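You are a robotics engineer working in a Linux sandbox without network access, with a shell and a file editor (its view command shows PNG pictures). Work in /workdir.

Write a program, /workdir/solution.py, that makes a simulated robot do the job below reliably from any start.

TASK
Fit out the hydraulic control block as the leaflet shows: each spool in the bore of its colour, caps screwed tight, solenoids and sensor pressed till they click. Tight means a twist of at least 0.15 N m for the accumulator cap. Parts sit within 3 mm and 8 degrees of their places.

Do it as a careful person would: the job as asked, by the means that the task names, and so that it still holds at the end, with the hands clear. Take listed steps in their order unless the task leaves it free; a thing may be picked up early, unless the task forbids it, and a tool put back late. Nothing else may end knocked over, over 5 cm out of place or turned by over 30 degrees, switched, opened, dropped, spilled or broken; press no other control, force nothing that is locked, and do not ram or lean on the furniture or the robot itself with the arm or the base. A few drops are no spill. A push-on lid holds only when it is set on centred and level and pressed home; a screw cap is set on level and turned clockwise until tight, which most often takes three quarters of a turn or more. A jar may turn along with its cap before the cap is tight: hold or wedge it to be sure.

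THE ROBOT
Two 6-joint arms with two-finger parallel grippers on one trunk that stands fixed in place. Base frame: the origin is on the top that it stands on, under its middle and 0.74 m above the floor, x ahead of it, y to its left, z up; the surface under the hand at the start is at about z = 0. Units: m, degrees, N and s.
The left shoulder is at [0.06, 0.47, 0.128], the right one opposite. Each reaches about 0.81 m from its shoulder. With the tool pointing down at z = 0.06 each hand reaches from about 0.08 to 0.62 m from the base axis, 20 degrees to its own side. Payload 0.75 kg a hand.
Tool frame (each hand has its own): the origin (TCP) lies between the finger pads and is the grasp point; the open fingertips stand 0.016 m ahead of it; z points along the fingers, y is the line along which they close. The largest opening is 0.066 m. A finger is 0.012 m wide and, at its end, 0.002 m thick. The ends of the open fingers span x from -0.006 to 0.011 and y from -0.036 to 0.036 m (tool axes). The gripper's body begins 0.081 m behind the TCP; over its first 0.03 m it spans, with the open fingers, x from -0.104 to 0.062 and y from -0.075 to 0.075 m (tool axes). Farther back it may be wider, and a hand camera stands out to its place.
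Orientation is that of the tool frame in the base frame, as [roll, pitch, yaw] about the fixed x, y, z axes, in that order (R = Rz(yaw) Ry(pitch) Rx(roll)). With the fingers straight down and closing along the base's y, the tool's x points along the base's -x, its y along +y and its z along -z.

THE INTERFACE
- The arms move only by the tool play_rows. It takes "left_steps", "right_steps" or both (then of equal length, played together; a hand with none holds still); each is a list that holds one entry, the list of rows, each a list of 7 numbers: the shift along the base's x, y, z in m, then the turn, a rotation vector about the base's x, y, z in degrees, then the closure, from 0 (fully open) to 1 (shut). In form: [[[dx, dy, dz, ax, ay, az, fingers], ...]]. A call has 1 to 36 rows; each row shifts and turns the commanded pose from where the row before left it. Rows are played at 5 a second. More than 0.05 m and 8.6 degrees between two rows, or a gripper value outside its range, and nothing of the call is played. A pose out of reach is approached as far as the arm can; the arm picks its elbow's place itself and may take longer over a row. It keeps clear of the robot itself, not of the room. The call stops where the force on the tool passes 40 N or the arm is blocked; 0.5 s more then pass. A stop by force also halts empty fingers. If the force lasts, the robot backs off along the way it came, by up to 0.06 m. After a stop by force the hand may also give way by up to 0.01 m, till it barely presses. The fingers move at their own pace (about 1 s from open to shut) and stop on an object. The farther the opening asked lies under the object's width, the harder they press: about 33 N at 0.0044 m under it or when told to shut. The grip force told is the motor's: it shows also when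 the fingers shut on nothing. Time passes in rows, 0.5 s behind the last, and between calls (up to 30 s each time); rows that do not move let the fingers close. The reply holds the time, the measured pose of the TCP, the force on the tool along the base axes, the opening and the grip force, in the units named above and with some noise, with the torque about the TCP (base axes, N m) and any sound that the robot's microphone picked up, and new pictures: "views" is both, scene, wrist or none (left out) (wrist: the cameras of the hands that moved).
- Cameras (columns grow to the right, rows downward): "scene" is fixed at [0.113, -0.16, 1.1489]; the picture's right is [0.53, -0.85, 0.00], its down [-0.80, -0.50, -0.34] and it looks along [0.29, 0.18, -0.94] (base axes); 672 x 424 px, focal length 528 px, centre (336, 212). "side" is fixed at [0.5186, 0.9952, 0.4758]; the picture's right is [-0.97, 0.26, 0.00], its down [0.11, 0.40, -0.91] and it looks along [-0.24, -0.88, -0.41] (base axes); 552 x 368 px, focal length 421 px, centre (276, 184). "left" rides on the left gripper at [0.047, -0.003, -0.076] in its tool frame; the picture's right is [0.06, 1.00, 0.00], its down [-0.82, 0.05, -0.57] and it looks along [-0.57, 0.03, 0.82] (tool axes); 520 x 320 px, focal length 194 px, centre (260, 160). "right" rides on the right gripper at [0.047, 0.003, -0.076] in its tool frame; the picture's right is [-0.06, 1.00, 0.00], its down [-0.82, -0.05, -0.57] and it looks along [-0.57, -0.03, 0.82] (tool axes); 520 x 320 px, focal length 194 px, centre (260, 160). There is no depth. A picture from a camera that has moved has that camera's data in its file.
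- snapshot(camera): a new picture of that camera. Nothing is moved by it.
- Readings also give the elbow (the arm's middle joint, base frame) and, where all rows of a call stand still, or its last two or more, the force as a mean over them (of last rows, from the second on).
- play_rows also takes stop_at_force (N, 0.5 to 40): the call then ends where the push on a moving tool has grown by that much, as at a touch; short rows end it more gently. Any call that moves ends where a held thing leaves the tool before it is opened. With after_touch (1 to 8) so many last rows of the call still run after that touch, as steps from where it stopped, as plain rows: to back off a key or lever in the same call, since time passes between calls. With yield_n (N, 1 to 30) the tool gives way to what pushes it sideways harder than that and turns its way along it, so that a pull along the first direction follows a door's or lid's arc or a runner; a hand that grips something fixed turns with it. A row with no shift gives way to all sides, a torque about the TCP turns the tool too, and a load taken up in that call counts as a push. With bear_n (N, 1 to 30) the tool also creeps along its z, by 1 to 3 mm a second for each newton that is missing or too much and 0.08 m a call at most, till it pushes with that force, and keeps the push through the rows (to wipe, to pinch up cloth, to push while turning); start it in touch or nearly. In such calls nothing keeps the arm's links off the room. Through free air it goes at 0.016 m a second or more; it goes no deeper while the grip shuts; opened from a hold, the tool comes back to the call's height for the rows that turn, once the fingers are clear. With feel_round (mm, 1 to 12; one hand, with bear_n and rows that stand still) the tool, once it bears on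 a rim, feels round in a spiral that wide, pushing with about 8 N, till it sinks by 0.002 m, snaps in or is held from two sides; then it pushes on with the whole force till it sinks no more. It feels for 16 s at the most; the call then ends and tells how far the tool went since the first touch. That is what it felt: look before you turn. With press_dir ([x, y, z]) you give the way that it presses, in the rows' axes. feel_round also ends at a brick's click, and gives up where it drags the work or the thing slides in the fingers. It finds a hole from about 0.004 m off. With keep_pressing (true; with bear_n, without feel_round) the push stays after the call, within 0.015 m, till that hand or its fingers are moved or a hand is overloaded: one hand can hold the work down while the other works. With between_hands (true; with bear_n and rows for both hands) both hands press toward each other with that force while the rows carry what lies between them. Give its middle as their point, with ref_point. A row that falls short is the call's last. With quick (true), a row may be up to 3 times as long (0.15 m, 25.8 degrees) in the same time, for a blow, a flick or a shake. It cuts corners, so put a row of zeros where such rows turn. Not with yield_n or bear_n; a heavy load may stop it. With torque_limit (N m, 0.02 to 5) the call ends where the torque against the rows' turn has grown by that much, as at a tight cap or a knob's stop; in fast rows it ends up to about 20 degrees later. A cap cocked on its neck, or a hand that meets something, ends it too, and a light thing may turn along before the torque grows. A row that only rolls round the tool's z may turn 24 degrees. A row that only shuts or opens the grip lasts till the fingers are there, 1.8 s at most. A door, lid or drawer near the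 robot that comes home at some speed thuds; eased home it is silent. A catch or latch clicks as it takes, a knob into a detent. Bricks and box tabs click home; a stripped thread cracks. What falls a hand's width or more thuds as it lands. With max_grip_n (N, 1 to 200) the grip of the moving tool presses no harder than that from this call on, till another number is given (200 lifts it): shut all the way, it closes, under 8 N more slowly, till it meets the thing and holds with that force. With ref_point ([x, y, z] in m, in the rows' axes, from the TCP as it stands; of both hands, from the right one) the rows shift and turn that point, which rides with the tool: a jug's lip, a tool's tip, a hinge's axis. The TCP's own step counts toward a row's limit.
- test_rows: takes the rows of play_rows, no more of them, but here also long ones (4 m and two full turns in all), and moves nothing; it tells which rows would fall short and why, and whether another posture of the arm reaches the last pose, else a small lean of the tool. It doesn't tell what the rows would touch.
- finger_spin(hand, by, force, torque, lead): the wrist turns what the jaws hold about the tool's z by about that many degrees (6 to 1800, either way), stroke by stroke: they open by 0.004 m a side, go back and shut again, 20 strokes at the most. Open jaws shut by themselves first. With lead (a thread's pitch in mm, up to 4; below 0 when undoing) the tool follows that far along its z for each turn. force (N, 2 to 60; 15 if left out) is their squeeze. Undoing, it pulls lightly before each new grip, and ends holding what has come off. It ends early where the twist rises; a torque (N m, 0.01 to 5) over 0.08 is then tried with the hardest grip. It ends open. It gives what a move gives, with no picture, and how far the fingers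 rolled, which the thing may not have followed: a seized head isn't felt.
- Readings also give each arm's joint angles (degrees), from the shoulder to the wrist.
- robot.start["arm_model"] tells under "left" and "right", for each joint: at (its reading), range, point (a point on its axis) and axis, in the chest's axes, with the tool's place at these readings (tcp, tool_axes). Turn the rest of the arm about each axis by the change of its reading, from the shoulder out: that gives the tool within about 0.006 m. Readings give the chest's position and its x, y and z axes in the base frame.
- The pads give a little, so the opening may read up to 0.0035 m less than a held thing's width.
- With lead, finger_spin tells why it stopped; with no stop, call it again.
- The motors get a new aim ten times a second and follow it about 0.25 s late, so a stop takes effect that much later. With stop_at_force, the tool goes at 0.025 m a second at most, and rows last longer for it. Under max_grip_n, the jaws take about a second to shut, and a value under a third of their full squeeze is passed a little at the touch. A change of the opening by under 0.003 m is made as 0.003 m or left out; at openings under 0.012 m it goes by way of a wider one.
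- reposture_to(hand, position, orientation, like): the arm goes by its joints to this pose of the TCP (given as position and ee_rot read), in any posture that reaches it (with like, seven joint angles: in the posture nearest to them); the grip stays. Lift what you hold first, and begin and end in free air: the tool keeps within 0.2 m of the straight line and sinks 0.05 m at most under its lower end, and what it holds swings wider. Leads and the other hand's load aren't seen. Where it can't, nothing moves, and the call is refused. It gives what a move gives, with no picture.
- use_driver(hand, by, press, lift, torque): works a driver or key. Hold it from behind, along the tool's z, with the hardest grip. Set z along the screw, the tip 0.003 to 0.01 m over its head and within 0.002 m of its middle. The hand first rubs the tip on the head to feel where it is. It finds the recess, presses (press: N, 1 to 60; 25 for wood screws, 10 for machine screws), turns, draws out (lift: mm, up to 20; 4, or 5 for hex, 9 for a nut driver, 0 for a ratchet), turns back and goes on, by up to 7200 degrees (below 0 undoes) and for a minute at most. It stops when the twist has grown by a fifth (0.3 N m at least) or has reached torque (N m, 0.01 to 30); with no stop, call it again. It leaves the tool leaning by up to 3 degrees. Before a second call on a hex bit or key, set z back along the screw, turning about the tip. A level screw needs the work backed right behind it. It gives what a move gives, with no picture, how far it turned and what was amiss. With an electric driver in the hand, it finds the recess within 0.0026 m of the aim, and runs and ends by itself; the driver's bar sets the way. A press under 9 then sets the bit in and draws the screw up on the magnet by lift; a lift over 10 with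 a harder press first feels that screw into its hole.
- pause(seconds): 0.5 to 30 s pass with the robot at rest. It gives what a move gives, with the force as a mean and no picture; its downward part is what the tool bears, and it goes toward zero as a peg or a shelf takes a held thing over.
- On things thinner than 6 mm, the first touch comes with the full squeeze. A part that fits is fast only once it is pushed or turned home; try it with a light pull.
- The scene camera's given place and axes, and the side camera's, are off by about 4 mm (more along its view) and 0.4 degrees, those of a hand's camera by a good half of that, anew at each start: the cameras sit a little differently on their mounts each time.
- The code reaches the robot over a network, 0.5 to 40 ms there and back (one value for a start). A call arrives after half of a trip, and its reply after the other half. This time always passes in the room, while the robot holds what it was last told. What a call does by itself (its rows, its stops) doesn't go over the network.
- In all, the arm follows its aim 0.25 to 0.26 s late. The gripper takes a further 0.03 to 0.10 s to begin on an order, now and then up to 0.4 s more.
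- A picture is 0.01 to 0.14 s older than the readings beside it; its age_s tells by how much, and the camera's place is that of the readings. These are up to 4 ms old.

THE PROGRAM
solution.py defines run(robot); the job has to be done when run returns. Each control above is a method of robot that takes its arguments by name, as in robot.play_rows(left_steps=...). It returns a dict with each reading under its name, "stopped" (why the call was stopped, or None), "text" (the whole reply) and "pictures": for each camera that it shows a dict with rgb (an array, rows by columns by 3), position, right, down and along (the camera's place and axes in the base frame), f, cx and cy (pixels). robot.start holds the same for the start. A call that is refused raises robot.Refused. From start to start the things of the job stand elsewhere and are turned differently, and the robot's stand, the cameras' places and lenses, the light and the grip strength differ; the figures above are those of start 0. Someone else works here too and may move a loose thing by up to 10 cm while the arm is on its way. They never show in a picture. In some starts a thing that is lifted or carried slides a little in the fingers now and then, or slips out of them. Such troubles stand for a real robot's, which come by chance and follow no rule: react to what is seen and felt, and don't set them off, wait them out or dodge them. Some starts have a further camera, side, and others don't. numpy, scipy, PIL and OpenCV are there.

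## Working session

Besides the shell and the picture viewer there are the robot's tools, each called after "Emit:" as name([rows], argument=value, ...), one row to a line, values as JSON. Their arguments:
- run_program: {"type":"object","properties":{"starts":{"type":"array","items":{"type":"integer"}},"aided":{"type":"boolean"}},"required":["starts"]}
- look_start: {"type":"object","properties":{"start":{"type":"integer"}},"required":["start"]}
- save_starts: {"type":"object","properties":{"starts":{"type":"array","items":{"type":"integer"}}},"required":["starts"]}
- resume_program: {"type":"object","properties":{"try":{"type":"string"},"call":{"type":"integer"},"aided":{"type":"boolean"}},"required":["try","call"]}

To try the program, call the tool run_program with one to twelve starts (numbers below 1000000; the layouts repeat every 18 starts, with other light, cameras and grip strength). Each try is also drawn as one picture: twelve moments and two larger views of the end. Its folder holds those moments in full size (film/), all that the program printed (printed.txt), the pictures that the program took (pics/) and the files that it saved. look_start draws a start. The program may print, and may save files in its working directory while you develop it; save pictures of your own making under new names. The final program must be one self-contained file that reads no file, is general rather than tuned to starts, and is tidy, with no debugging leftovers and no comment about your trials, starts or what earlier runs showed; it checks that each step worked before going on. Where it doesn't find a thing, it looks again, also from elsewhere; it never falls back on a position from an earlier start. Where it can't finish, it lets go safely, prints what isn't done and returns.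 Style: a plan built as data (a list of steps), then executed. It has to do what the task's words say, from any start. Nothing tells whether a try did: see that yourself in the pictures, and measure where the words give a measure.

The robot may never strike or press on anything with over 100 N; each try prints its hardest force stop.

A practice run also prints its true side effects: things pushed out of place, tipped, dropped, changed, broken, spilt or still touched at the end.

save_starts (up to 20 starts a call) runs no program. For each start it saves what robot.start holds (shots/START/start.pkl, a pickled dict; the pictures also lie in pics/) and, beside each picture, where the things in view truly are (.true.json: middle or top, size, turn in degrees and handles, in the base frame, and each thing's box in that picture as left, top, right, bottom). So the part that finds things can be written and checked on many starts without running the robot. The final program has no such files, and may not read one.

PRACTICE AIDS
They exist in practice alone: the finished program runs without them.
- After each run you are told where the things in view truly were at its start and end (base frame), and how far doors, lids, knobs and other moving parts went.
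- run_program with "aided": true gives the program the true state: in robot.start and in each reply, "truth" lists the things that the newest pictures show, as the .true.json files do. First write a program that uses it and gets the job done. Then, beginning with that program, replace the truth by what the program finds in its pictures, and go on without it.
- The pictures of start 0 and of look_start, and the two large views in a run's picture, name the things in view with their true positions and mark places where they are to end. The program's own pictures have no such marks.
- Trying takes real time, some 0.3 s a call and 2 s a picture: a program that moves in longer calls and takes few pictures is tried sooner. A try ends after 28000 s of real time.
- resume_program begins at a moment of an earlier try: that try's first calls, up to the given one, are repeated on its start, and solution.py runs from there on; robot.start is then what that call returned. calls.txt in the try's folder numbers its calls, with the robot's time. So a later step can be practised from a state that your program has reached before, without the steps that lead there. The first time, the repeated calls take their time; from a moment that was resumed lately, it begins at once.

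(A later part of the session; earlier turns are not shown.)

View /workdir/v/a.png

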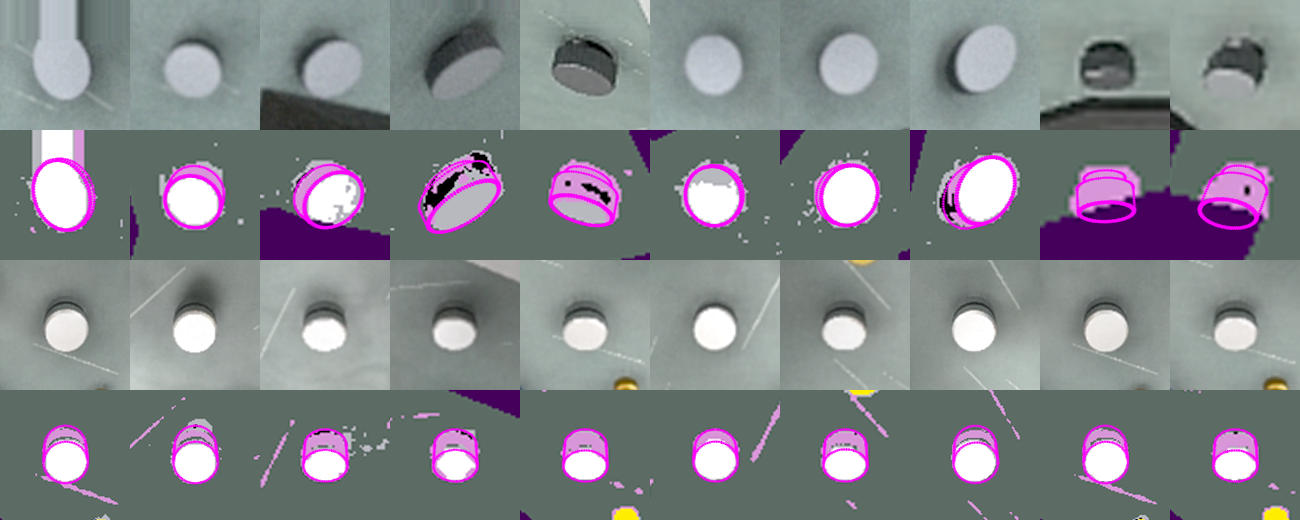

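```bash
cd /workdir && ls && wc -l src/*.py
```

```text
base0.py
build.py
cal0.py
cams003.pkl
dev.py
dev_base.py
e10.py
e11.py
e12.py
e13.py
e6.py
e8.py
e9.py
exp_base.py
fit1.py
fit2.py
fit3.py
hull.npy
kin.py
lib.py
mech.py
mont.py
o1.txt
o2.txt
par.sh
pics
rect.py
rl.py
runs
sfm.py
shots
so.sh
solution.py
src
start0
t1.py
t_base.py
t_block.py
t_cal.py
t_col.py
t_dbg.py
t_find.py
t_fr.py
t_fric.py
t_furn.py
t_held.py
t_lag.py
t_lag2.py
t_map.py
t_model.py
t_plan.py
t_plan0.py
t_recal.py
t_set.py
t_shape.py
t_tab.py
util.py
v
x1.py
x2.py
  145 src/a_geom.py
  117 src/b_block.py
  126 src/c_calib.py
   99 src/c_space.py
  250 src/d_arm.py
  125 src/e_parts.py
   65 src/f_colour.py
   77 src/g_bench.py
  274 src/h_find.py
  169 src/i_plan.py
  190 src/j_cell.py
  270 src/k_job.py
 1907 total
```

```bash
cd /workdir && cat src/a_geom.py src/d_arm.py
```

```text
"""Fits out the hydraulic control block in the order of its leaflet."""
import time  # dev
from dataclasses import dataclass, field, replace
from functools import cached_property
from itertools import product

import cv2
import numpy as np
from scipy.optimize import least_squares
from scipy.spatial.transform import Rotation

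MM = 1e-3
DEG = np.pi / 180
UP = np.array([0.0, 0.0, 1.0])
HANDS = ("left", "right")


# ---------------------------------------------------------------- geometry

def rot_y(angle):
    c, s = np.cos(angle), np.sin(angle)
    return np.array([[c, 0, s], [0, 1, 0], [-s, 0, c]])


def rot_z(angle):
    c, s = np.cos(angle), np.sin(angle)
    return np.array([[c, -s, 0], [s, c, 0], [0, 0, 1]])


def from_rotvec(vector):
    return cv2.Rodrigues(np.asarray(vector, float))[0]


def to_rotvec(matrix):
    return Rotation.from_matrix(matrix).as_rotvec()


def unit(vector):
    return np.asarray(vector, float) / np.linalg.norm(vector)


def wrap(angle):
    return (angle + np.pi) % (2 * np.pi) - np.pi


def heading(angle):
    return np.array([np.cos(angle), np.sin(angle), 0.0])


def tool_axes(azimuth, tilt=0.0):
    """Fingers down, the hand camera facing `azimuth`, the fingertips swung that way by `tilt`."""
    return rot_z(azimuth) @ rot_y(-tilt) @ np.diag([-1.0, 1.0, -1.0])


class Kinematics:
    """A six-joint arm with a spherical wrist, measured from the robot's own arm model."""

    def __init__(self, model, chest):
        used = [0, 1, 3, 4, 5, 6]
        points, axes = np.array(model["point"])[used], np.array(model["axis"])[used]
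        self.limits = np.radians(np.array(model["range"])[used])
        self.shoulder = points[1] + np.round(chest, 3)
        side = np.sign(axes[0, 2])
        self.signs = np.array([side, 1, 1, side, 1, side])
        self.upper = np.linalg.norm(points[2] - points[1])
        self.fore = np.linalg.norm(points[4] - points[2])
        self.tool = np.linalg.norm(np.array(model["tcp"]) - points[4])
        self.crank = np.arccos((points[2] - points[1])[2] / self.upper)
        lean = np.sign((points[2] - points[1]) @ heading(np.radians(model["at"][0]) * side))
        self.crank = lean * self.crank - np.radians(model["at"][1])

    def chain(self, q):
        """Elbow, wrist and TCP positions and the tool's axes."""
        q = q * self.signs
        waist = rot_z(q[0])
        elbow = self.shoulder + (waist @ rot_y(q[1] + self.crank))[:, 2] * self.upper
        forearm = waist @ rot_y(q[1] + q[2])
        wrist = elbow + forearm[:, 2] * self.fore
        axes = forearm @ rot_z(q[3]) @ rot_y(q[4]) @ rot_z(q[5])
        return elbow, wrist, wrist + axes[:, 2] * self.tool, axes

    def forward(self, q):
        return self.chain(q)[2:]

    def inverse(self, position, axes):
        """The elbow-up joint angles for a pose, or None if it is too far."""
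        w = position - self.tool * axes[:, 2] - self.shoulder
        radius, a, b = np.hypot(w[0], w[1]), self.upper, self.fore
        cosine = (w @ w - a * a - b * b) / (2 * a * b)
        if abs(cosine) > 1:
            return None
        bend = np.arccos(cosine)
        q0 = np.arctan2(w[1], w[0])
        q1 = np.arctan2(radius, w[2]) - np.arctan2(b * np.sin(bend), a + b * cosine) - self.crank
        q2 = bend + self.crank
        m = (rot_z(q0) @ rot_y(q1 + q2)).T @ axes
        wrist = np.arctan2(m[1, 2], m[0, 2]), np.arccos(np.clip(m[2, 2], -1, 1)), np.arctan2(m[2, 1], -m[2, 0])
        return np.array([q0, q1, q2, *wrist]) * self.signs


@dataclass(eq=False)
class View:
    """A picture with its camera's place; the columns of `axes` are right, down and along."""
    rgb: np.ndarray
    position: np.ndarray
    axes: np.ndarray
    f: float
    centre: np.ndarray
    hand: str = None
    joints: np.ndarray = None
    gap: float = None
    free: np.ndarray = None
    labels: np.ndarray = None

    @classmethod
    def of(cls, picture):
        axes = Rotation.from_matrix(np.array([picture[k] for k in ("right", "down", "along")]).T).as_matrix()
        return cls(np.asarray(picture["rgb"]), np.array(picture["position"], float), axes, picture["f"],
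                   np.array([picture["cx"], picture["cy"]]) - 0.5)

    def project(self, points):
        local = (np.asarray(points) - self.position) @ self.axes
        depth = local[..., 2:]
        return np.where(depth > 0.01, self.f * local[..., :2] / np.maximum(depth, 0.01) + self.centre, -1e4)

    def rays(self, pixels):
        flat = (np.asarray(pixels, float) - self.centre) / self.f
        return np.concatenate([flat, np.ones_like(flat[..., :1])], -1) @ self.axes.T

    def on_plane(self, pixels, height):
        rays = self.rays(pixels)
        return self.position + rays * ((height - self.position[2]) / np.minimum(rays[..., 2:], -1e-6))

    def sees(self, pixels):
        """Which pixels lie in the picture and are not hidden by the fingers."""
        free = np.ones(self.rgb.shape[:2], np.uint8) if self.free is None else self.free.astype(np.uint8)
        return sample(free, pixels, cv2.INTER_NEAREST, cv2.BORDER_CONSTANT) > 0


def sample(image, pixels, how=cv2.INTER_LINEAR, border=cv2.BORDER_REPLICATE):
    """The image's values at an array of (column, row) positions."""
    grid = np.asarray(pixels, np.float32)
    flat = grid.reshape(-1, grid.shape[-2], 2) if grid.ndim > 2 else grid.reshape(1, -1, 2)
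    return cv2.remap(image, flat, None, how, borderMode=border).reshape(grid.shape[:-1] + image.shape[2:])


# ---------------------------------------------------------------- the arms

OPENING = 66 * MM
ROW_SHIFT, ROW_TURN, MOST_ROWS = 0.045, 8 * DEG, 36
STIFFNESS = np.array([200, 190, 300, 100, 200, 6.4])  # of the joints, in N m per radian


class Trouble(Exception):
    """Something didn't go as it should."""


class NoWay(Trouble):
    """An arm has no free way to where it should go."""


def closure_for(gap):
    return float(np.clip(1 - gap / OPENING, 0, 1))


def ramp(start, end, step=0.3 * DEG):
    return list(np.linspace(start, end, int(np.abs(end - start).max() / step) + 2)[1:])


class Link:
    """The robot, its newest reply and the sounds that it has heard."""

    def __init__(self, robot):
        self.robot, self.reply, self.heard = robot, robot.start, ""

    def call(self, control, **arguments):
        try:
            reply = getattr(self.robot, control)(**arguments)
        except self.robot.Refused as refusal:
            raise Trouble(f"{control} was refused: {refusal}") from None
        if "left_position" in reply:
            self.reply = reply
        self.heard += str(reply.get("heard", ""))
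        return reply


class Arm:
    """One arm, moved by its true poses. Joint angles are always those that the motors read.

    `command` is the pose that the motors were last told, or None where a stop has left it unknown.
    `load` is the part that the hand has taken, in the tool frame."""

    def __init__(self, link, hand):
        self.link, self.hand = link, hand
        start = link.reply
        self.kinematics = Kinematics(start["arm_model"][hand], start["chest position"])
        self.calibration = Calibration(self.kinematics, self.reading, View.of(start["pictures"][hand]))
        self.command, self.closure, self.load = None, 0.0, None

    def read(self, name):
        return self.link.reply[f"{self.hand}_{name}"]

    @property
    def reading(self):
        return np.array(self.read("position")), Rotation.from_euler("xyz", self.read("ee_rot"), True).as_matrix()

    @property
    def joints(self):
        return self.kinematics.inverse(*self.reading)

    @property
    def pose(self):
        return self.calibration.tool(self.joints)

    @property
    def gap(self):
        return self.read("finger_gap")

    @property
    def twist(self):
        return abs(self.read("ft_torque") @ self.reading[1][:, 2])

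    def place(self, point, q=None):
        """Where a point of the tool frame is."""
        position, axes = self.calibration.tool(self.joints if q is None else q)
        return position + axes @ point

    def holds(self, kind):
        return self.closure == 1 and -4 * MM < self.gap - kind.width < 1.5 * MM

    def solve(self, position, axes):
        """Joint angles for a true pose that the arm takes with ease, or None."""
        q = self.calibration.joints(position, axes)
        if q is None:
            return None
        wrist = self.kinematics.chain(q)[1] - self.kinematics.shoulder
        low, high = np.array([[-60, -60, 26, -110, 12, -165], [72, 85, 150, 110, 120, 165]]) * DEG
        return q if (q > low).all() and (q < high).all() and np.hypot(*wrist[:2]) > 0.17 else None

    def line(self, start, end, step):
        """Joint angles along the straight line between two true poses, or None."""
        turn = to_rotvec(end[1] @ start[1].T)
        count = int(max(np.linalg.norm(end[0] - start[0]) / step, np.linalg.norm(turn) / (150 * DEG * step))) + 1
        path = [self.calibration.joints(start[0] + (end[0] - start[0]) * t, from_rotvec(turn * t) @ start[1])
                for t in np.arange(1, count + 1) / count]
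        return None if any(q is None for q in path) else path

    def rows(self, path):
        """Rows that take the command through the given joint angles."""
        rows = []
        for q in path:
            position, axes = self.kinematics.forward(q)
            shift, turn = position - self.command[0], to_rotvec(axes @ self.command[1].T)
            count = int(max(np.linalg.norm(shift) / ROW_SHIFT, np.linalg.norm(turn) / ROW_TURN)) + 1
            rows += [[*(shift / count).tolist(), *(turn / count / DEG).tolist(), self.closure]] * count
            self.command = position, axes
        return rows

    def play(self, rows, **options):
        """Plays rows and tells whether they ran to their end."""
        for first in range(0, len(rows), MOST_ROWS):
            reply = self.link.call("play_rows", **{f"{self.hand}_steps": [rows[first:first + MOST_ROWS]]}, **options)
            if reply["stopped"] or any("out of reach" in key for key in reply):
                self.command = None
                return False
        return True

    def still(self, count=1):
        return [[0.0] * 6 + [self.closure]] * count

    def lag(self, q, way):
        """How far the joints stay beyond their command after moving up (way 1) or down (-1), or at rest (0)."""
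        _, wrist, position, _ = self.kinematics.chain(q)
        inner, outer = (np.hypot(*(p - self.kinematics.shoulder)[:2]) for p in (wrist, position))
        sag = [0, 2.6 * inner + 0.85 * outer - 0.3, 0.42,
               -0.5 * np.sin(q[3]) * np.sin(q[4]) * np.sin(q[1] + q[2]), 0.65 * (outer - inner), 0]
        friction = [0.17, 0.25 + 1.7 * inner, 0.47, 0.15, 0.3, 0.15]
        return (np.array(sag) - way * np.array(friction)) * DEG

    def leading(self, path):
        """Commands that run ahead of a path by the joints' lag, and one that then holds its end."""
        commands, last, way = [], self.joints, np.zeros(6)
        for q in path:
            moves = np.abs(q - last) > 0.06 * DEG
            way, last = np.where(moves, np.sign(q - last), way), np.where(moves, q, last)
            commands.append(q - self.lag(q, way))
        return commands + [commands[-1], path[-1] - self.lag(path[-1], 0)]

    def follow(self, path):
        """Goes through joint angles, and slows down before the end so as not to swing past it."""
        if self.command is None:
            self.take_command()
        *_, before, end = self.joints, *path
        halvings = np.arange(1, np.log2(max(np.abs(end - before).max() / (0.07 * DEG), 1)) / 1.3)
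        path = [*path[:-1], *(end + (before - end) * 0.4 ** k for k in halvings), end]
        if not self.play(self.rows(self.leading(path))):
            raise Trouble(f"the {self.hand} arm was stopped: {self.link.reply['stopped']}")

    def glide(self, start, end, step=6 * MM):
        """Follows the straight line between two true poses."""
        path = self.line(start, end, step)
        if path is None:
            raise Trouble(f"the {self.hand} arm can't reach that far")
        self.follow(path)

    def swung(self, q, point, height):
        """The posture in which the shoulder alone has brought a point of the tool frame to a height, and that point."""
        for _ in range(3):
            place = self.place(point, q)
            q = q + np.eye(6)[1] * (place[2] - height) / np.hypot(*(place - self.kinematics.shoulder)[:2])
        return q, place

    def swing(self, point, height):
        """Moves the shoulder alone, which keeps the other joints just where their friction holds them."""
        self.follow(ramp(self.joints, self.swung(self.joints, point, height)[0]))

    def press(self, q, point, force):
        """Goes to a posture in which a point of the tool frame touches something, and pushes it straight down."""
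        levers = np.array([self.place(point, q + step) - self.place(point, q) for step in np.eye(6) * MM])[:, 2] / MM
        self.follow(ramp(self.joints, q) + ramp(q, q - force * levers / STIFFNESS))

    def rolled(self, q, angle):
        """The posture with the tool rolled to this angle, which grows clockwise as the wrist sees it."""
        return np.r_[q[:5], angle * self.kinematics.signs[5]]

    def centre(self, point, target):
        """Nudges the wrist till a swing of the shoulder would bring a point of the tool frame to the target."""
        for _ in range(4):
            q = self.joints
            place, *beside = (self.swung(q + step, point, target[2])[1][:2] for step in (0, *np.eye(6)[3:5] * DEG))
            if np.linalg.norm(place - target[:2]) < 0.5 * MM:
                break
            turns = np.linalg.solve((beside - place).T, target[:2] - place)
            self.follow([q + np.clip(turns, -2, 2) @ np.eye(6)[3:5] * DEG * 0.85])

    def back_off(self, shift):
        """Shifts the tool from wherever it is commanded to."""
        self.play([[*(shift / 4).tolist(), 0.0, 0.0, 0.0, self.closure]] * 4)
        self.command = None

    def take_command(self):
        """Holds the present pose by an absolute order, so that the command is known again."""
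        position, axes = self.kinematics.forward(self.joints - self.lag(self.joints, 0))
        self.link.call("reposture_to", hand=self.hand, position=position.tolist(), like=list(self.read("joint angles")),
                       orientation=Rotation.from_matrix(axes).as_euler("xyz", True).tolist())
        self.command = position, axes

    def room(self, q, shape, solids, enough=0.04):
        """The room left around the hand, shaped as given, and the forearm."""
        elbow, wrist, position, axes = self.calibration.chain(q)
        links = np.vstack([np.linspace(elbow, wrist, 8), np.linspace(wrist, position - 0.145 * axes[:, 2], 3)])
        return min(room_for(shape[0] @ axes.T + position, shape[1], solids, enough),
                   room_for(links, np.full(len(links), 40 * MM), solids, enough))

    def raised(self, q, height):
        """A way up from a posture until the TCP is that high, drawn in where the reach demands it."""
        position, axes = self.calibration.tool(q)
        if position[2] >= height:
            return [q]
        inward = unit((self.kinematics.shoulder - position) * [1, 1, 0])
        for pull in np.arange(0, 0.16, 0.03):
            top = position + UP * (height - position[2]) + pull * inward
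            if self.solve(top, axes) is not None:
                return [q] + (self.line((position, axes), (top, axes), 0.025) or [])
        return [q]

    def route(self, goal, shape, solids, margin):
        """The lowest free way from here to the goal that crosses over all that may lie on the bench, or None."""
        start = self.joints
        ends = [min(margin, room - 0.3 * abs(room) - MM) for room in (self.room(q, shape, solids) for q in (start, goal))]
        for height in (0.09, 0.11, 0.13, 0.15, 0.17, 0.2, 0.24, 0.28, 0.33):
            up, down = self.raised(start, height), self.raised(goal, height)[::-1]
            count = int(np.max(np.abs(down[0] - up[-1]) / [4, 4, 5, 7, 7, 7]) / DEG) + 1
            across = np.linspace(up[-1], down[0], 2 * count + 1)
            legs = (across, solids + [CLUTTER], margin), (up[1:], solids, ends[0]), (down[:-1], solids, ends[1])
            if all(self.room(q, shape, near, margin) >= least for leg, near, least in legs for q in leg):
                return up[1:] + list(across[2::2]) + down[1:]
        return None

    def grip(self, gap, **options):
        if closure_for(gap) != self.closure:
            self.closure = closure_for(gap)
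            self.play(self.still(2), **options)

    def look(self):
        reply = self.link.call("snapshot", camera=self.hand)
        view = View.of(reply["pictures"][self.hand])
        view.hand, view.joints, view.gap = self.hand, self.joints, self.gap
        return self.calibration.prepare(view)

    def aim(self, point, azimuth, tilt, distance, row=70):
        """The tool pose that shows a point at the given row of the picture's middle column."""
        axes = tool_axes(azimuth, tilt)
        offset, camera = self.calibration.camera(np.zeros(3), axes)
        return point - distance * camera @ unit([0, (row - 160) / 194, 1]) - offset, axes
```

```bash
cd /workdir && cat src/b_block.py src/c_calib.py src/c_space.py
```

```text
# ---------------------------------------------------------------- the block

BLOCK_TOP = 76 * MM
BLOCK_HALF = np.array([55, 105]) * MM
RING_RADIUS = 17 * MM
COLOURS = ("red", "green", "blue", "gold")
BORES = {name: np.array([x * MM, y * MM, BLOCK_TOP]) for name, x, y in (
    ("red", 27.5, 75), ("green", 27.5, 25), ("blue", 27.5, -25), ("gold", 27.5, -75),
    ("left accumulator", -27.5, 75), ("strainer", -27.5, 25), ("sensor", -27.5, -25),
    ("right accumulator", -27.5, -75))}


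def on_block(block, local):
    """Base coordinates of points given in the frame of a block that stands at (x, y, yaw)."""
    return np.asarray(local) @ rot_z(block[2]).T + [block[0], block[1], 0]


def ring_tints(rgb):
    """How strongly each pixel shows the red, green, blue and gold of the rings."""
    r, g, b = np.moveaxis(rgb.astype(np.float32), -1, 0)
    tints = [r - np.maximum(g, b) - 0.7 * np.abs(g - b), g - np.maximum(r, b), b - np.maximum(r, g),
             np.minimum(r, g) - b - 0.7 * np.abs(r - g)]
    return [np.clip((t - 12) / 25, 0, 1) for t in tints]


def ring_scores(view, xs, ys):
    """For each colour, how well a ring centred on each grid point fits the picture."""
    step = xs[1] - xs[0]
    grid = np.stack([*np.meshgrid(xs, ys, indexing="ij"), np.full((len(xs), len(ys)), BLOCK_TOP)], -1)
    pixels = view.project(grid)
    seen = view.sees(pixels)
    span = np.arange(-26 * MM, 26.1 * MM, step)
    radius = np.hypot(*np.meshgrid(span, span))
    band = (np.abs(radius - RING_RADIUS) < 2.6 * MM).astype(np.float32)
    rest = ((radius < 12 * MM) | ((radius > 22 * MM) & (radius < 26 * MM))).astype(np.float32)
    kernel = band / band.sum() - 1.5 * rest / rest.sum()
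    return [cv2.filter2D(sample(t, pixels) * seen, -1, kernel) for t in ring_tints(view.rgb)]


def find_block(view):
    """The block's (x, y, yaw) from its row of coloured rings, or None if they don't show."""
    step = 2 * MM
    xs, ys = np.arange(0.1, 0.7, step), np.arange(-0.4, 0.4, step)
    scores = [np.clip(cv2.dilate(s, np.ones((3, 3))), 0, 0.4) for s in ring_scores(view, xs, ys)]
    best = (0, None)
    for yaw in np.arange(-180, 180, 2) * DEG:
        shifts = [on_block((0, 0, yaw), BORES[c])[:2] / step for c in COLOURS]
        stack = np.array([cv2.warpAffine(s, np.float32([[1, 0, -dy], [0, 1, -dx]]), s.shape[::-1])
                          for s, (dx, dy) in zip(scores, shifts)])
        total = np.sqrt(stack).sum(0)
        i, j = np.unravel_index(total.argmax(), total.shape)
        if total[i, j] > best[0] and (stack[:, i, j] > 0.08).sum() >= 3:
            best = (total[i, j], np.array([xs[i], ys[j], yaw]))
    return best[1]


def ring_centres(view, block):
    """(block point, pixel) for the middle of each ring that shows near where it is expected."""
    step = 1.5 * MM
    xs, ys = (np.arange(-0.15, 0.15, step) + c for c in block[:2])
    found = []
    for colour, score in zip(COLOURS, ring_scores(view, xs, ys)):
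        x, y, _ = on_block(block, BORES[colour])
        score = score * (np.hypot(*np.meshgrid(xs - x, ys - y, indexing="ij")) < 0.05)
        i, j = np.unravel_index(score.argmax(), score.shape)
        if score[i, j] > 0.22:
            found.append((BORES[colour], view.project([xs[i], ys[j], BLOCK_TOP])))
    return found


def block_edges(view, block, reach):
    """Points of the rings and of the top's outline with the pixels where they show.

    Each is looked for across its line, up to `reach` from where it is expected.
    Returns block points, pixels, the lines' normals in the picture and weights."""
    angles = np.arange(0, 360, 9) * DEG
    radial = np.stack([np.cos(angles), np.sin(angles), 0 * angles], -1)
    points = [BORES[c] + RING_RADIUS * radial for c in COLOURS]
    normals = [radial] * 4
    for axis in (0, 1):
        along = np.arange(-BLOCK_HALF[1 - axis] + 0.01, BLOCK_HALF[1 - axis] - 0.009, 0.005)
        for sign in (-1, 1):
            side = np.full((len(along), 3), BLOCK_TOP)
            side[:, axis], side[:, 1 - axis] = sign * BLOCK_HALF[axis], along
            points.append(side)
            normals.append(np.tile(sign * np.eye(3)[axis], (len(along), 1)))
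    points, normals = np.vstack(points), np.vstack(normals)
    step, half = 0.2 * MM, 16
    offsets = np.arange(-round(reach / step) - half, round(reach / step) + half + 1) * step
    pixels = view.project(on_block(block, points[:, None] + offsets[:, None] * normals[:, None]))
    seen = view.sees(pixels).all(1)
    rgb = sample(view.rgb.astype(np.float32), pixels)
    tints = ring_tints(rgb)
    span = np.arange(-half, half + 1) * step
    ridge = np.exp(-0.5 * (span / (1.5 * MM)) ** 2) * (1 - (span / (1.5 * MM)) ** 2)
    ridge -= ridge.mean()
    edge = -span * np.exp(-0.5 * (span / (0.7 * MM)) ** 2)
    kept = []
    for i in np.flatnonzero(seen):
        ring = i // len(angles)
        kernel = -ridge if ring < 4 else edge
        response = np.correlate(rgb[i].min(1), kernel / np.abs(kernel).sum() * 2)
        k = response.argmax()
        if not 0 < k < len(response) - 1 or response[k] < 20:
            continue
        if ring < 4 and tints[ring][i, k + half] < 0.3:
            continue
        a, b, c = response[k - 1:k + 2]
        offset = offsets[k + half] + step * 0.5 * (a - c) / (a - 2 * b + c)
        spot = points[i] + offset * normals[i]
        here, beside = view.project(on_block(block, [spot, spot + MM * np.cross(UP, normals[i])]))
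        tangent = unit(beside - here)
        kept.append([*points[i], *here, tangent[1], -tangent[0], 1.0 if ring < 4 else 0.4])
    kept = np.array(kept).reshape(-1, 8)
    return kept[:, :3], kept[:, 3:5], kept[:, 5:7], kept[:, 7]


# ---------------------------------------------------------------- calibration

class Calibration:
    """Where an arm and its camera truly are.

    The errors are the joints' offsets, the shift and turn of the camera's mount, and the shift and tilt of the arm's foot."""
    SPREAD = np.array([2.5 * DEG] * 6 + [2.5 * MM] * 3 + [0.25 * DEG] * 3 + [3 * MM, 3 * MM, 1.2 * MM] + [0.35 * DEG] * 2)

    def __init__(self, kinematics, tool_pose, view):
        position, axes = tool_pose
        self.kinematics = kinematics
        self.mount = axes.T @ (view.position - position), axes.T @ view.axes
        self.set(np.zeros(len(self.SPREAD)))

    def set(self, errors):
        self.errors = errors
        self.tilt = from_rotvec([*errors[15:], 0])
        self.shift = errors[12:15] + self.kinematics.shoulder - self.tilt @ self.kinematics.shoulder

    def chain(self, joints):
        """The true elbow, wrist and TCP positions and the tool's axes at these joint readings."""
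        *points, axes = self.kinematics.chain(joints + self.errors[:6])
        return *(np.array(points) @ self.tilt.T + self.shift), self.tilt @ axes

    def tool(self, joints):
        return self.chain(joints)[2:]

    def joints(self, position, axes):
        """The joint readings that put the tool at a true pose, or None."""
        q = self.kinematics.inverse((position - self.shift) @ self.tilt, self.tilt.T @ axes)
        return None if q is None else q - self.errors[:6]

    def camera(self, position, axes):
        return (position + axes @ (self.mount[0] + self.errors[6:9]),
                axes @ self.mount[1] @ from_rotvec(self.errors[9:12]))

    def locate(self, view):
        view.position, view.axes = self.camera(*self.tool(view.joints))
        return view

    def prepare(self, view, margin=2.5):
        """Gives a hand camera's view its true place and masks the fingers, with a margin in pixels."""
        view.free = finger_mask(view, *self.camera(np.zeros(3), np.eye(3)), margin)
        return self.locate(view)


@dataclass
class Fix:
    """A camera's pose in the block's frame as one picture shows it; `root` weighs a miss of that pose."""
    view: View
    position: np.ndarray
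    axes: np.ndarray
    root: np.ndarray
    points: int


def resect(view, block, points, pixels, normals, weights, noise):
    """Fits the camera's pose to block points that show at the given pixels, across the given normals."""
    back = rot_z(-block[2])
    position, axes = back @ (view.position - [block[0], block[1], 0]), back @ view.axes
    loose = np.diag([1 / 0.05 ** 2] * 3 + [1 / 0.2 ** 2] * 3)
    for width in (30, 10, 4, 2, 2, 2):
        arms = points - position
        local = arms @ axes
        flat = local[:, :2] / local[:, 2:]
        miss = ((view.f * flat + view.centre - pixels) * normals).sum(1)
        slope = np.c_[normals, -(normals * flat).sum(1)] * view.f / local[:, 2:] @ axes.T
        jacobian = np.c_[-slope, np.cross(slope, arms)]
        trust = (weights / noise) ** 2 / (1 + (miss / noise / width) ** 2)
        information = jacobian.T * trust @ jacobian + loose
        step = -np.linalg.solve(information, jacobian.T @ (trust * miss))
        position, axes = position + step[:3], from_rotvec(step[3:]) @ axes
    reading = np.diag([(0.2 * MM) ** 2] * 3 + [(0.05 * DEG) ** 2] * 3)
    root = np.linalg.cholesky(np.linalg.inv(np.linalg.inv(information) + reading)).T
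    return Fix(view, position, axes, root, int((np.abs(miss) < 2 * noise).sum()))


def rough_fix(view, block):
    found = ring_centres(view, block)
    if len(found) < 3:
        return None
    points, pixels = (np.repeat(column, 2, axis=0) for column in zip(*found))
    return resect(view, block, points, pixels, np.tile(np.eye(2), (len(found), 1)), 1.0, 1.5)


def fine_fix(view, block, reach=2.5 * MM):
    edges = block_edges(view, block, reach)
    return resect(view, block, *edges, 0.3) if len(edges[0]) >= 30 else None


def adjust(calibrations, block, fixes):
    """Fits both arms' errors and the block's pose to the fixes. Returns that pose and each fix's miss."""
    spread = np.r_[Calibration.SPREAD, Calibration.SPREAD, 0.02, 0.02, 5 * DEG]

    def unpack(x):
        for hand, errors in zip(HANDS, np.split((x * spread)[:-3], 2)):
            calibrations[hand].set(errors)
        return block + (x * spread)[-3:]

    def misses(x):
        *middle, yaw = unpack(x)
        back, rows = rot_z(-yaw), []
        for fix in fixes:
            view = calibrations[fix.view.hand].locate(fix.view)
            turn = cv2.Rodrigues(back @ view.axes @ fix.axes.T)[0].ravel()
            rows.append(fix.root @ np.r_[back @ (view.position - [*middle, 0]) - fix.position, turn])
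        return np.array(rows)

    x = np.r_[calibrations["left"].errors, calibrations["right"].errors, 0, 0, 0] / spread
    for width in (1000, 10, 4):
        trust = 1 / np.sqrt(1 + (misses(x) ** 2).sum(1, keepdims=True) / width ** 2)
        x = least_squares(lambda y: np.r_[(misses(y) * trust).ravel(), y], x, max_nfev=4).x
    return unpack(x), np.linalg.norm(misses(x), axis=1)


def calibrate(calibrations, block, views):
    """Calibrates the arms on pictures of the block. Returns its pose, the fixes and their misses."""
    for measure, margin in ((rough_fix, 6), (rough_fix, 6), (lambda v, b: fine_fix(v, b, 4 * MM), 10), (fine_fix, 5)):
        fixes = [measure(calibrations[view.hand].prepare(view, margin), block) for view in views]
        fixes = [fix for fix in fixes if fix is not None]
        if not fixes:
            return block, [], np.zeros(0)
        block, misses = adjust(calibrations, block, fixes)
    return block, fixes, misses


# ---------------------------------------------------------------- room and hand

@dataclass
class Solid:
    """A box whose edges along its z are rounded; rounded all the way it is a cylinder."""
    centre: np.ndarray
    axes: np.ndarray
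    half: np.ndarray
    rounding: float = 0.0

    @classmethod
    def standing(cls, x, y, yaw, half, height, rounding=0.0):
        return cls(np.array([x, y, height / 2]), rot_z(yaw), np.array([*half, height / 2]), rounding)

    def distance(self, points):
        local = np.abs((points - self.centre) @ self.axes) - self.half
        x, y, z = local[..., 0] + self.rounding, local[..., 1] + self.rounding, local[..., 2]
        side = np.hypot(np.maximum(x, 0), np.maximum(y, 0)) + np.minimum(np.maximum(x, y), 0) - self.rounding
        return np.hypot(np.maximum(side, 0), np.maximum(z, 0)) + np.minimum(np.maximum(side, z), 0)

    def lattice(self, step):
        """Points all over the box."""
        spans = [np.linspace(-h, h, int(np.ceil(2 * h / step)) + 1) for h in self.half]
        local = np.stack(np.meshgrid(*spans), -1).reshape(-1, 3)
        return local[(np.abs(local) > self.half - 1e-9).any(1)] @ self.axes.T + self.centre


# Whatever lies on the bench is lower than this.
CLUTTER = Solid.standing(0.4, 0, 0, (1, 1), 55 * MM)


def tool_box(low, high):
    low, high = np.array(low) * MM, np.array(high) * MM
    return Solid((low + high) / 2, np.eye(3), (high - low) / 2).lattice(13 * MM)


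# A finger's sections in the tool frame: z, its two ends in x, its inner and outer face beyond half the opening.
FINGER = np.array([[16, -3, 9, 0, 2.5], [8, -6, 10, 1, 4.5], [0, -9, 12, 2, 7], [-10, -14, 14, 3, 11],
                   [-20, -19, 18, 4, 15], [-32, -24, 22, 6, 20], [-45, -29, 27, 7, 25], [-60, -26, 26, 7, 25]]) * MM
HAND_BODY = np.vstack([tool_box((-25, -75, -100), (25, 75, -72)), tool_box((-40, -25, -130), (30, 25, -100)),
                       tool_box((40, -12, -90), (63, 12, -66)), tool_box((-112, -23, -130), (-55, 23, -91))])
PAD = np.array([3, 0, 16]) * MM


def finger_points(gap, side):
    return np.array([[x, side * (gap / 2 + y), z] for z, back, front, inner, outer in FINGER
                     for x in np.linspace(back, front, 2 + int((front - back) / 0.008)) for y in (inner, outer)])


def hand_shape(gap, load=None):
    """Points of the hand and of a part that it holds, in the tool frame, and how much room each needs around it."""
    fingers = np.vstack([finger_points(gap, side) for side in (-1, 1)])
    carried = np.zeros((0, 3)) if load is None else load.rims()
    needs = np.r_[(PAD[2] - fingers[:, 2]) * 0.03, np.full(len(HAND_BODY), 5 * MM), np.zeros(len(carried))]
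    return np.vstack([fingers, HAND_BODY, carried]), needs


def room_for(points, needs, solids, enough=0.04):
    """The least room left between the points and the solids or the bench, up to `enough`."""
    middle = (points.min(0) + points.max(0)) / 2
    reach = np.linalg.norm(points - middle, axis=1).max() + needs.max()
    least = min(enough, (points[:, 2] - needs).min())
    for solid in solids:
        if solid.distance(middle) < reach + least:
            least = min(least, (solid.distance(points) - needs).min())
    return least


def finger_mask(view, offset, axes, margin):
    """The pixels that the fingers leave free for a camera at this place in the tool frame."""
    own = View(view.rgb, offset, axes, view.f, view.centre)
    mask = np.zeros(view.rgb.shape[:2], np.uint8)
    for side in (-1, 1):
        points = finger_points(view.gap, side)
        for z0, z1 in zip(FINGER[:-1, 0], FINGER[1:, 0]):
            piece = own.project(points[(points[:, 2] <= z0) & (points[:, 2] >= z1)])
            cv2.fillConvexPoly(mask, cv2.convexHull(piece.round().astype(np.int32)), 1)
        foot = own.project(points[points[:, 2] <= -45 * MM])
        foot = np.vstack([foot, foot + [0, 400], foot + [side * 400, 200]])
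        cv2.fillConvexPoly(mask, cv2.convexHull(foot.round().astype(np.int32)), 1)
    return cv2.distanceTransform(1 - mask, cv2.DIST_L2, 3) > margin


def covered(view, solids):
    """The pixels in which one of the solids stands."""
    mask = np.zeros(view.rgb.shape[:2], np.uint8)
    for solid in solids:
        pixels = view.project(solid.lattice(max(solid.half.max() / 4, 0.01)))
        pixels = pixels[pixels[:, 0] > -9999]
        if len(pixels) > 2:
            cv2.fillConvexPoly(mask, cv2.convexHull(pixels.round().astype(np.int32)), 1)
    return mask > 0


def blocked(starts, ends, solids):
    """Which of the straight lines between these points run through one of the solids."""
    points = np.linspace(starts, ends, 24)
    return np.min([solid.distance(points) for solid in solids], 0).min(0) < 0
```

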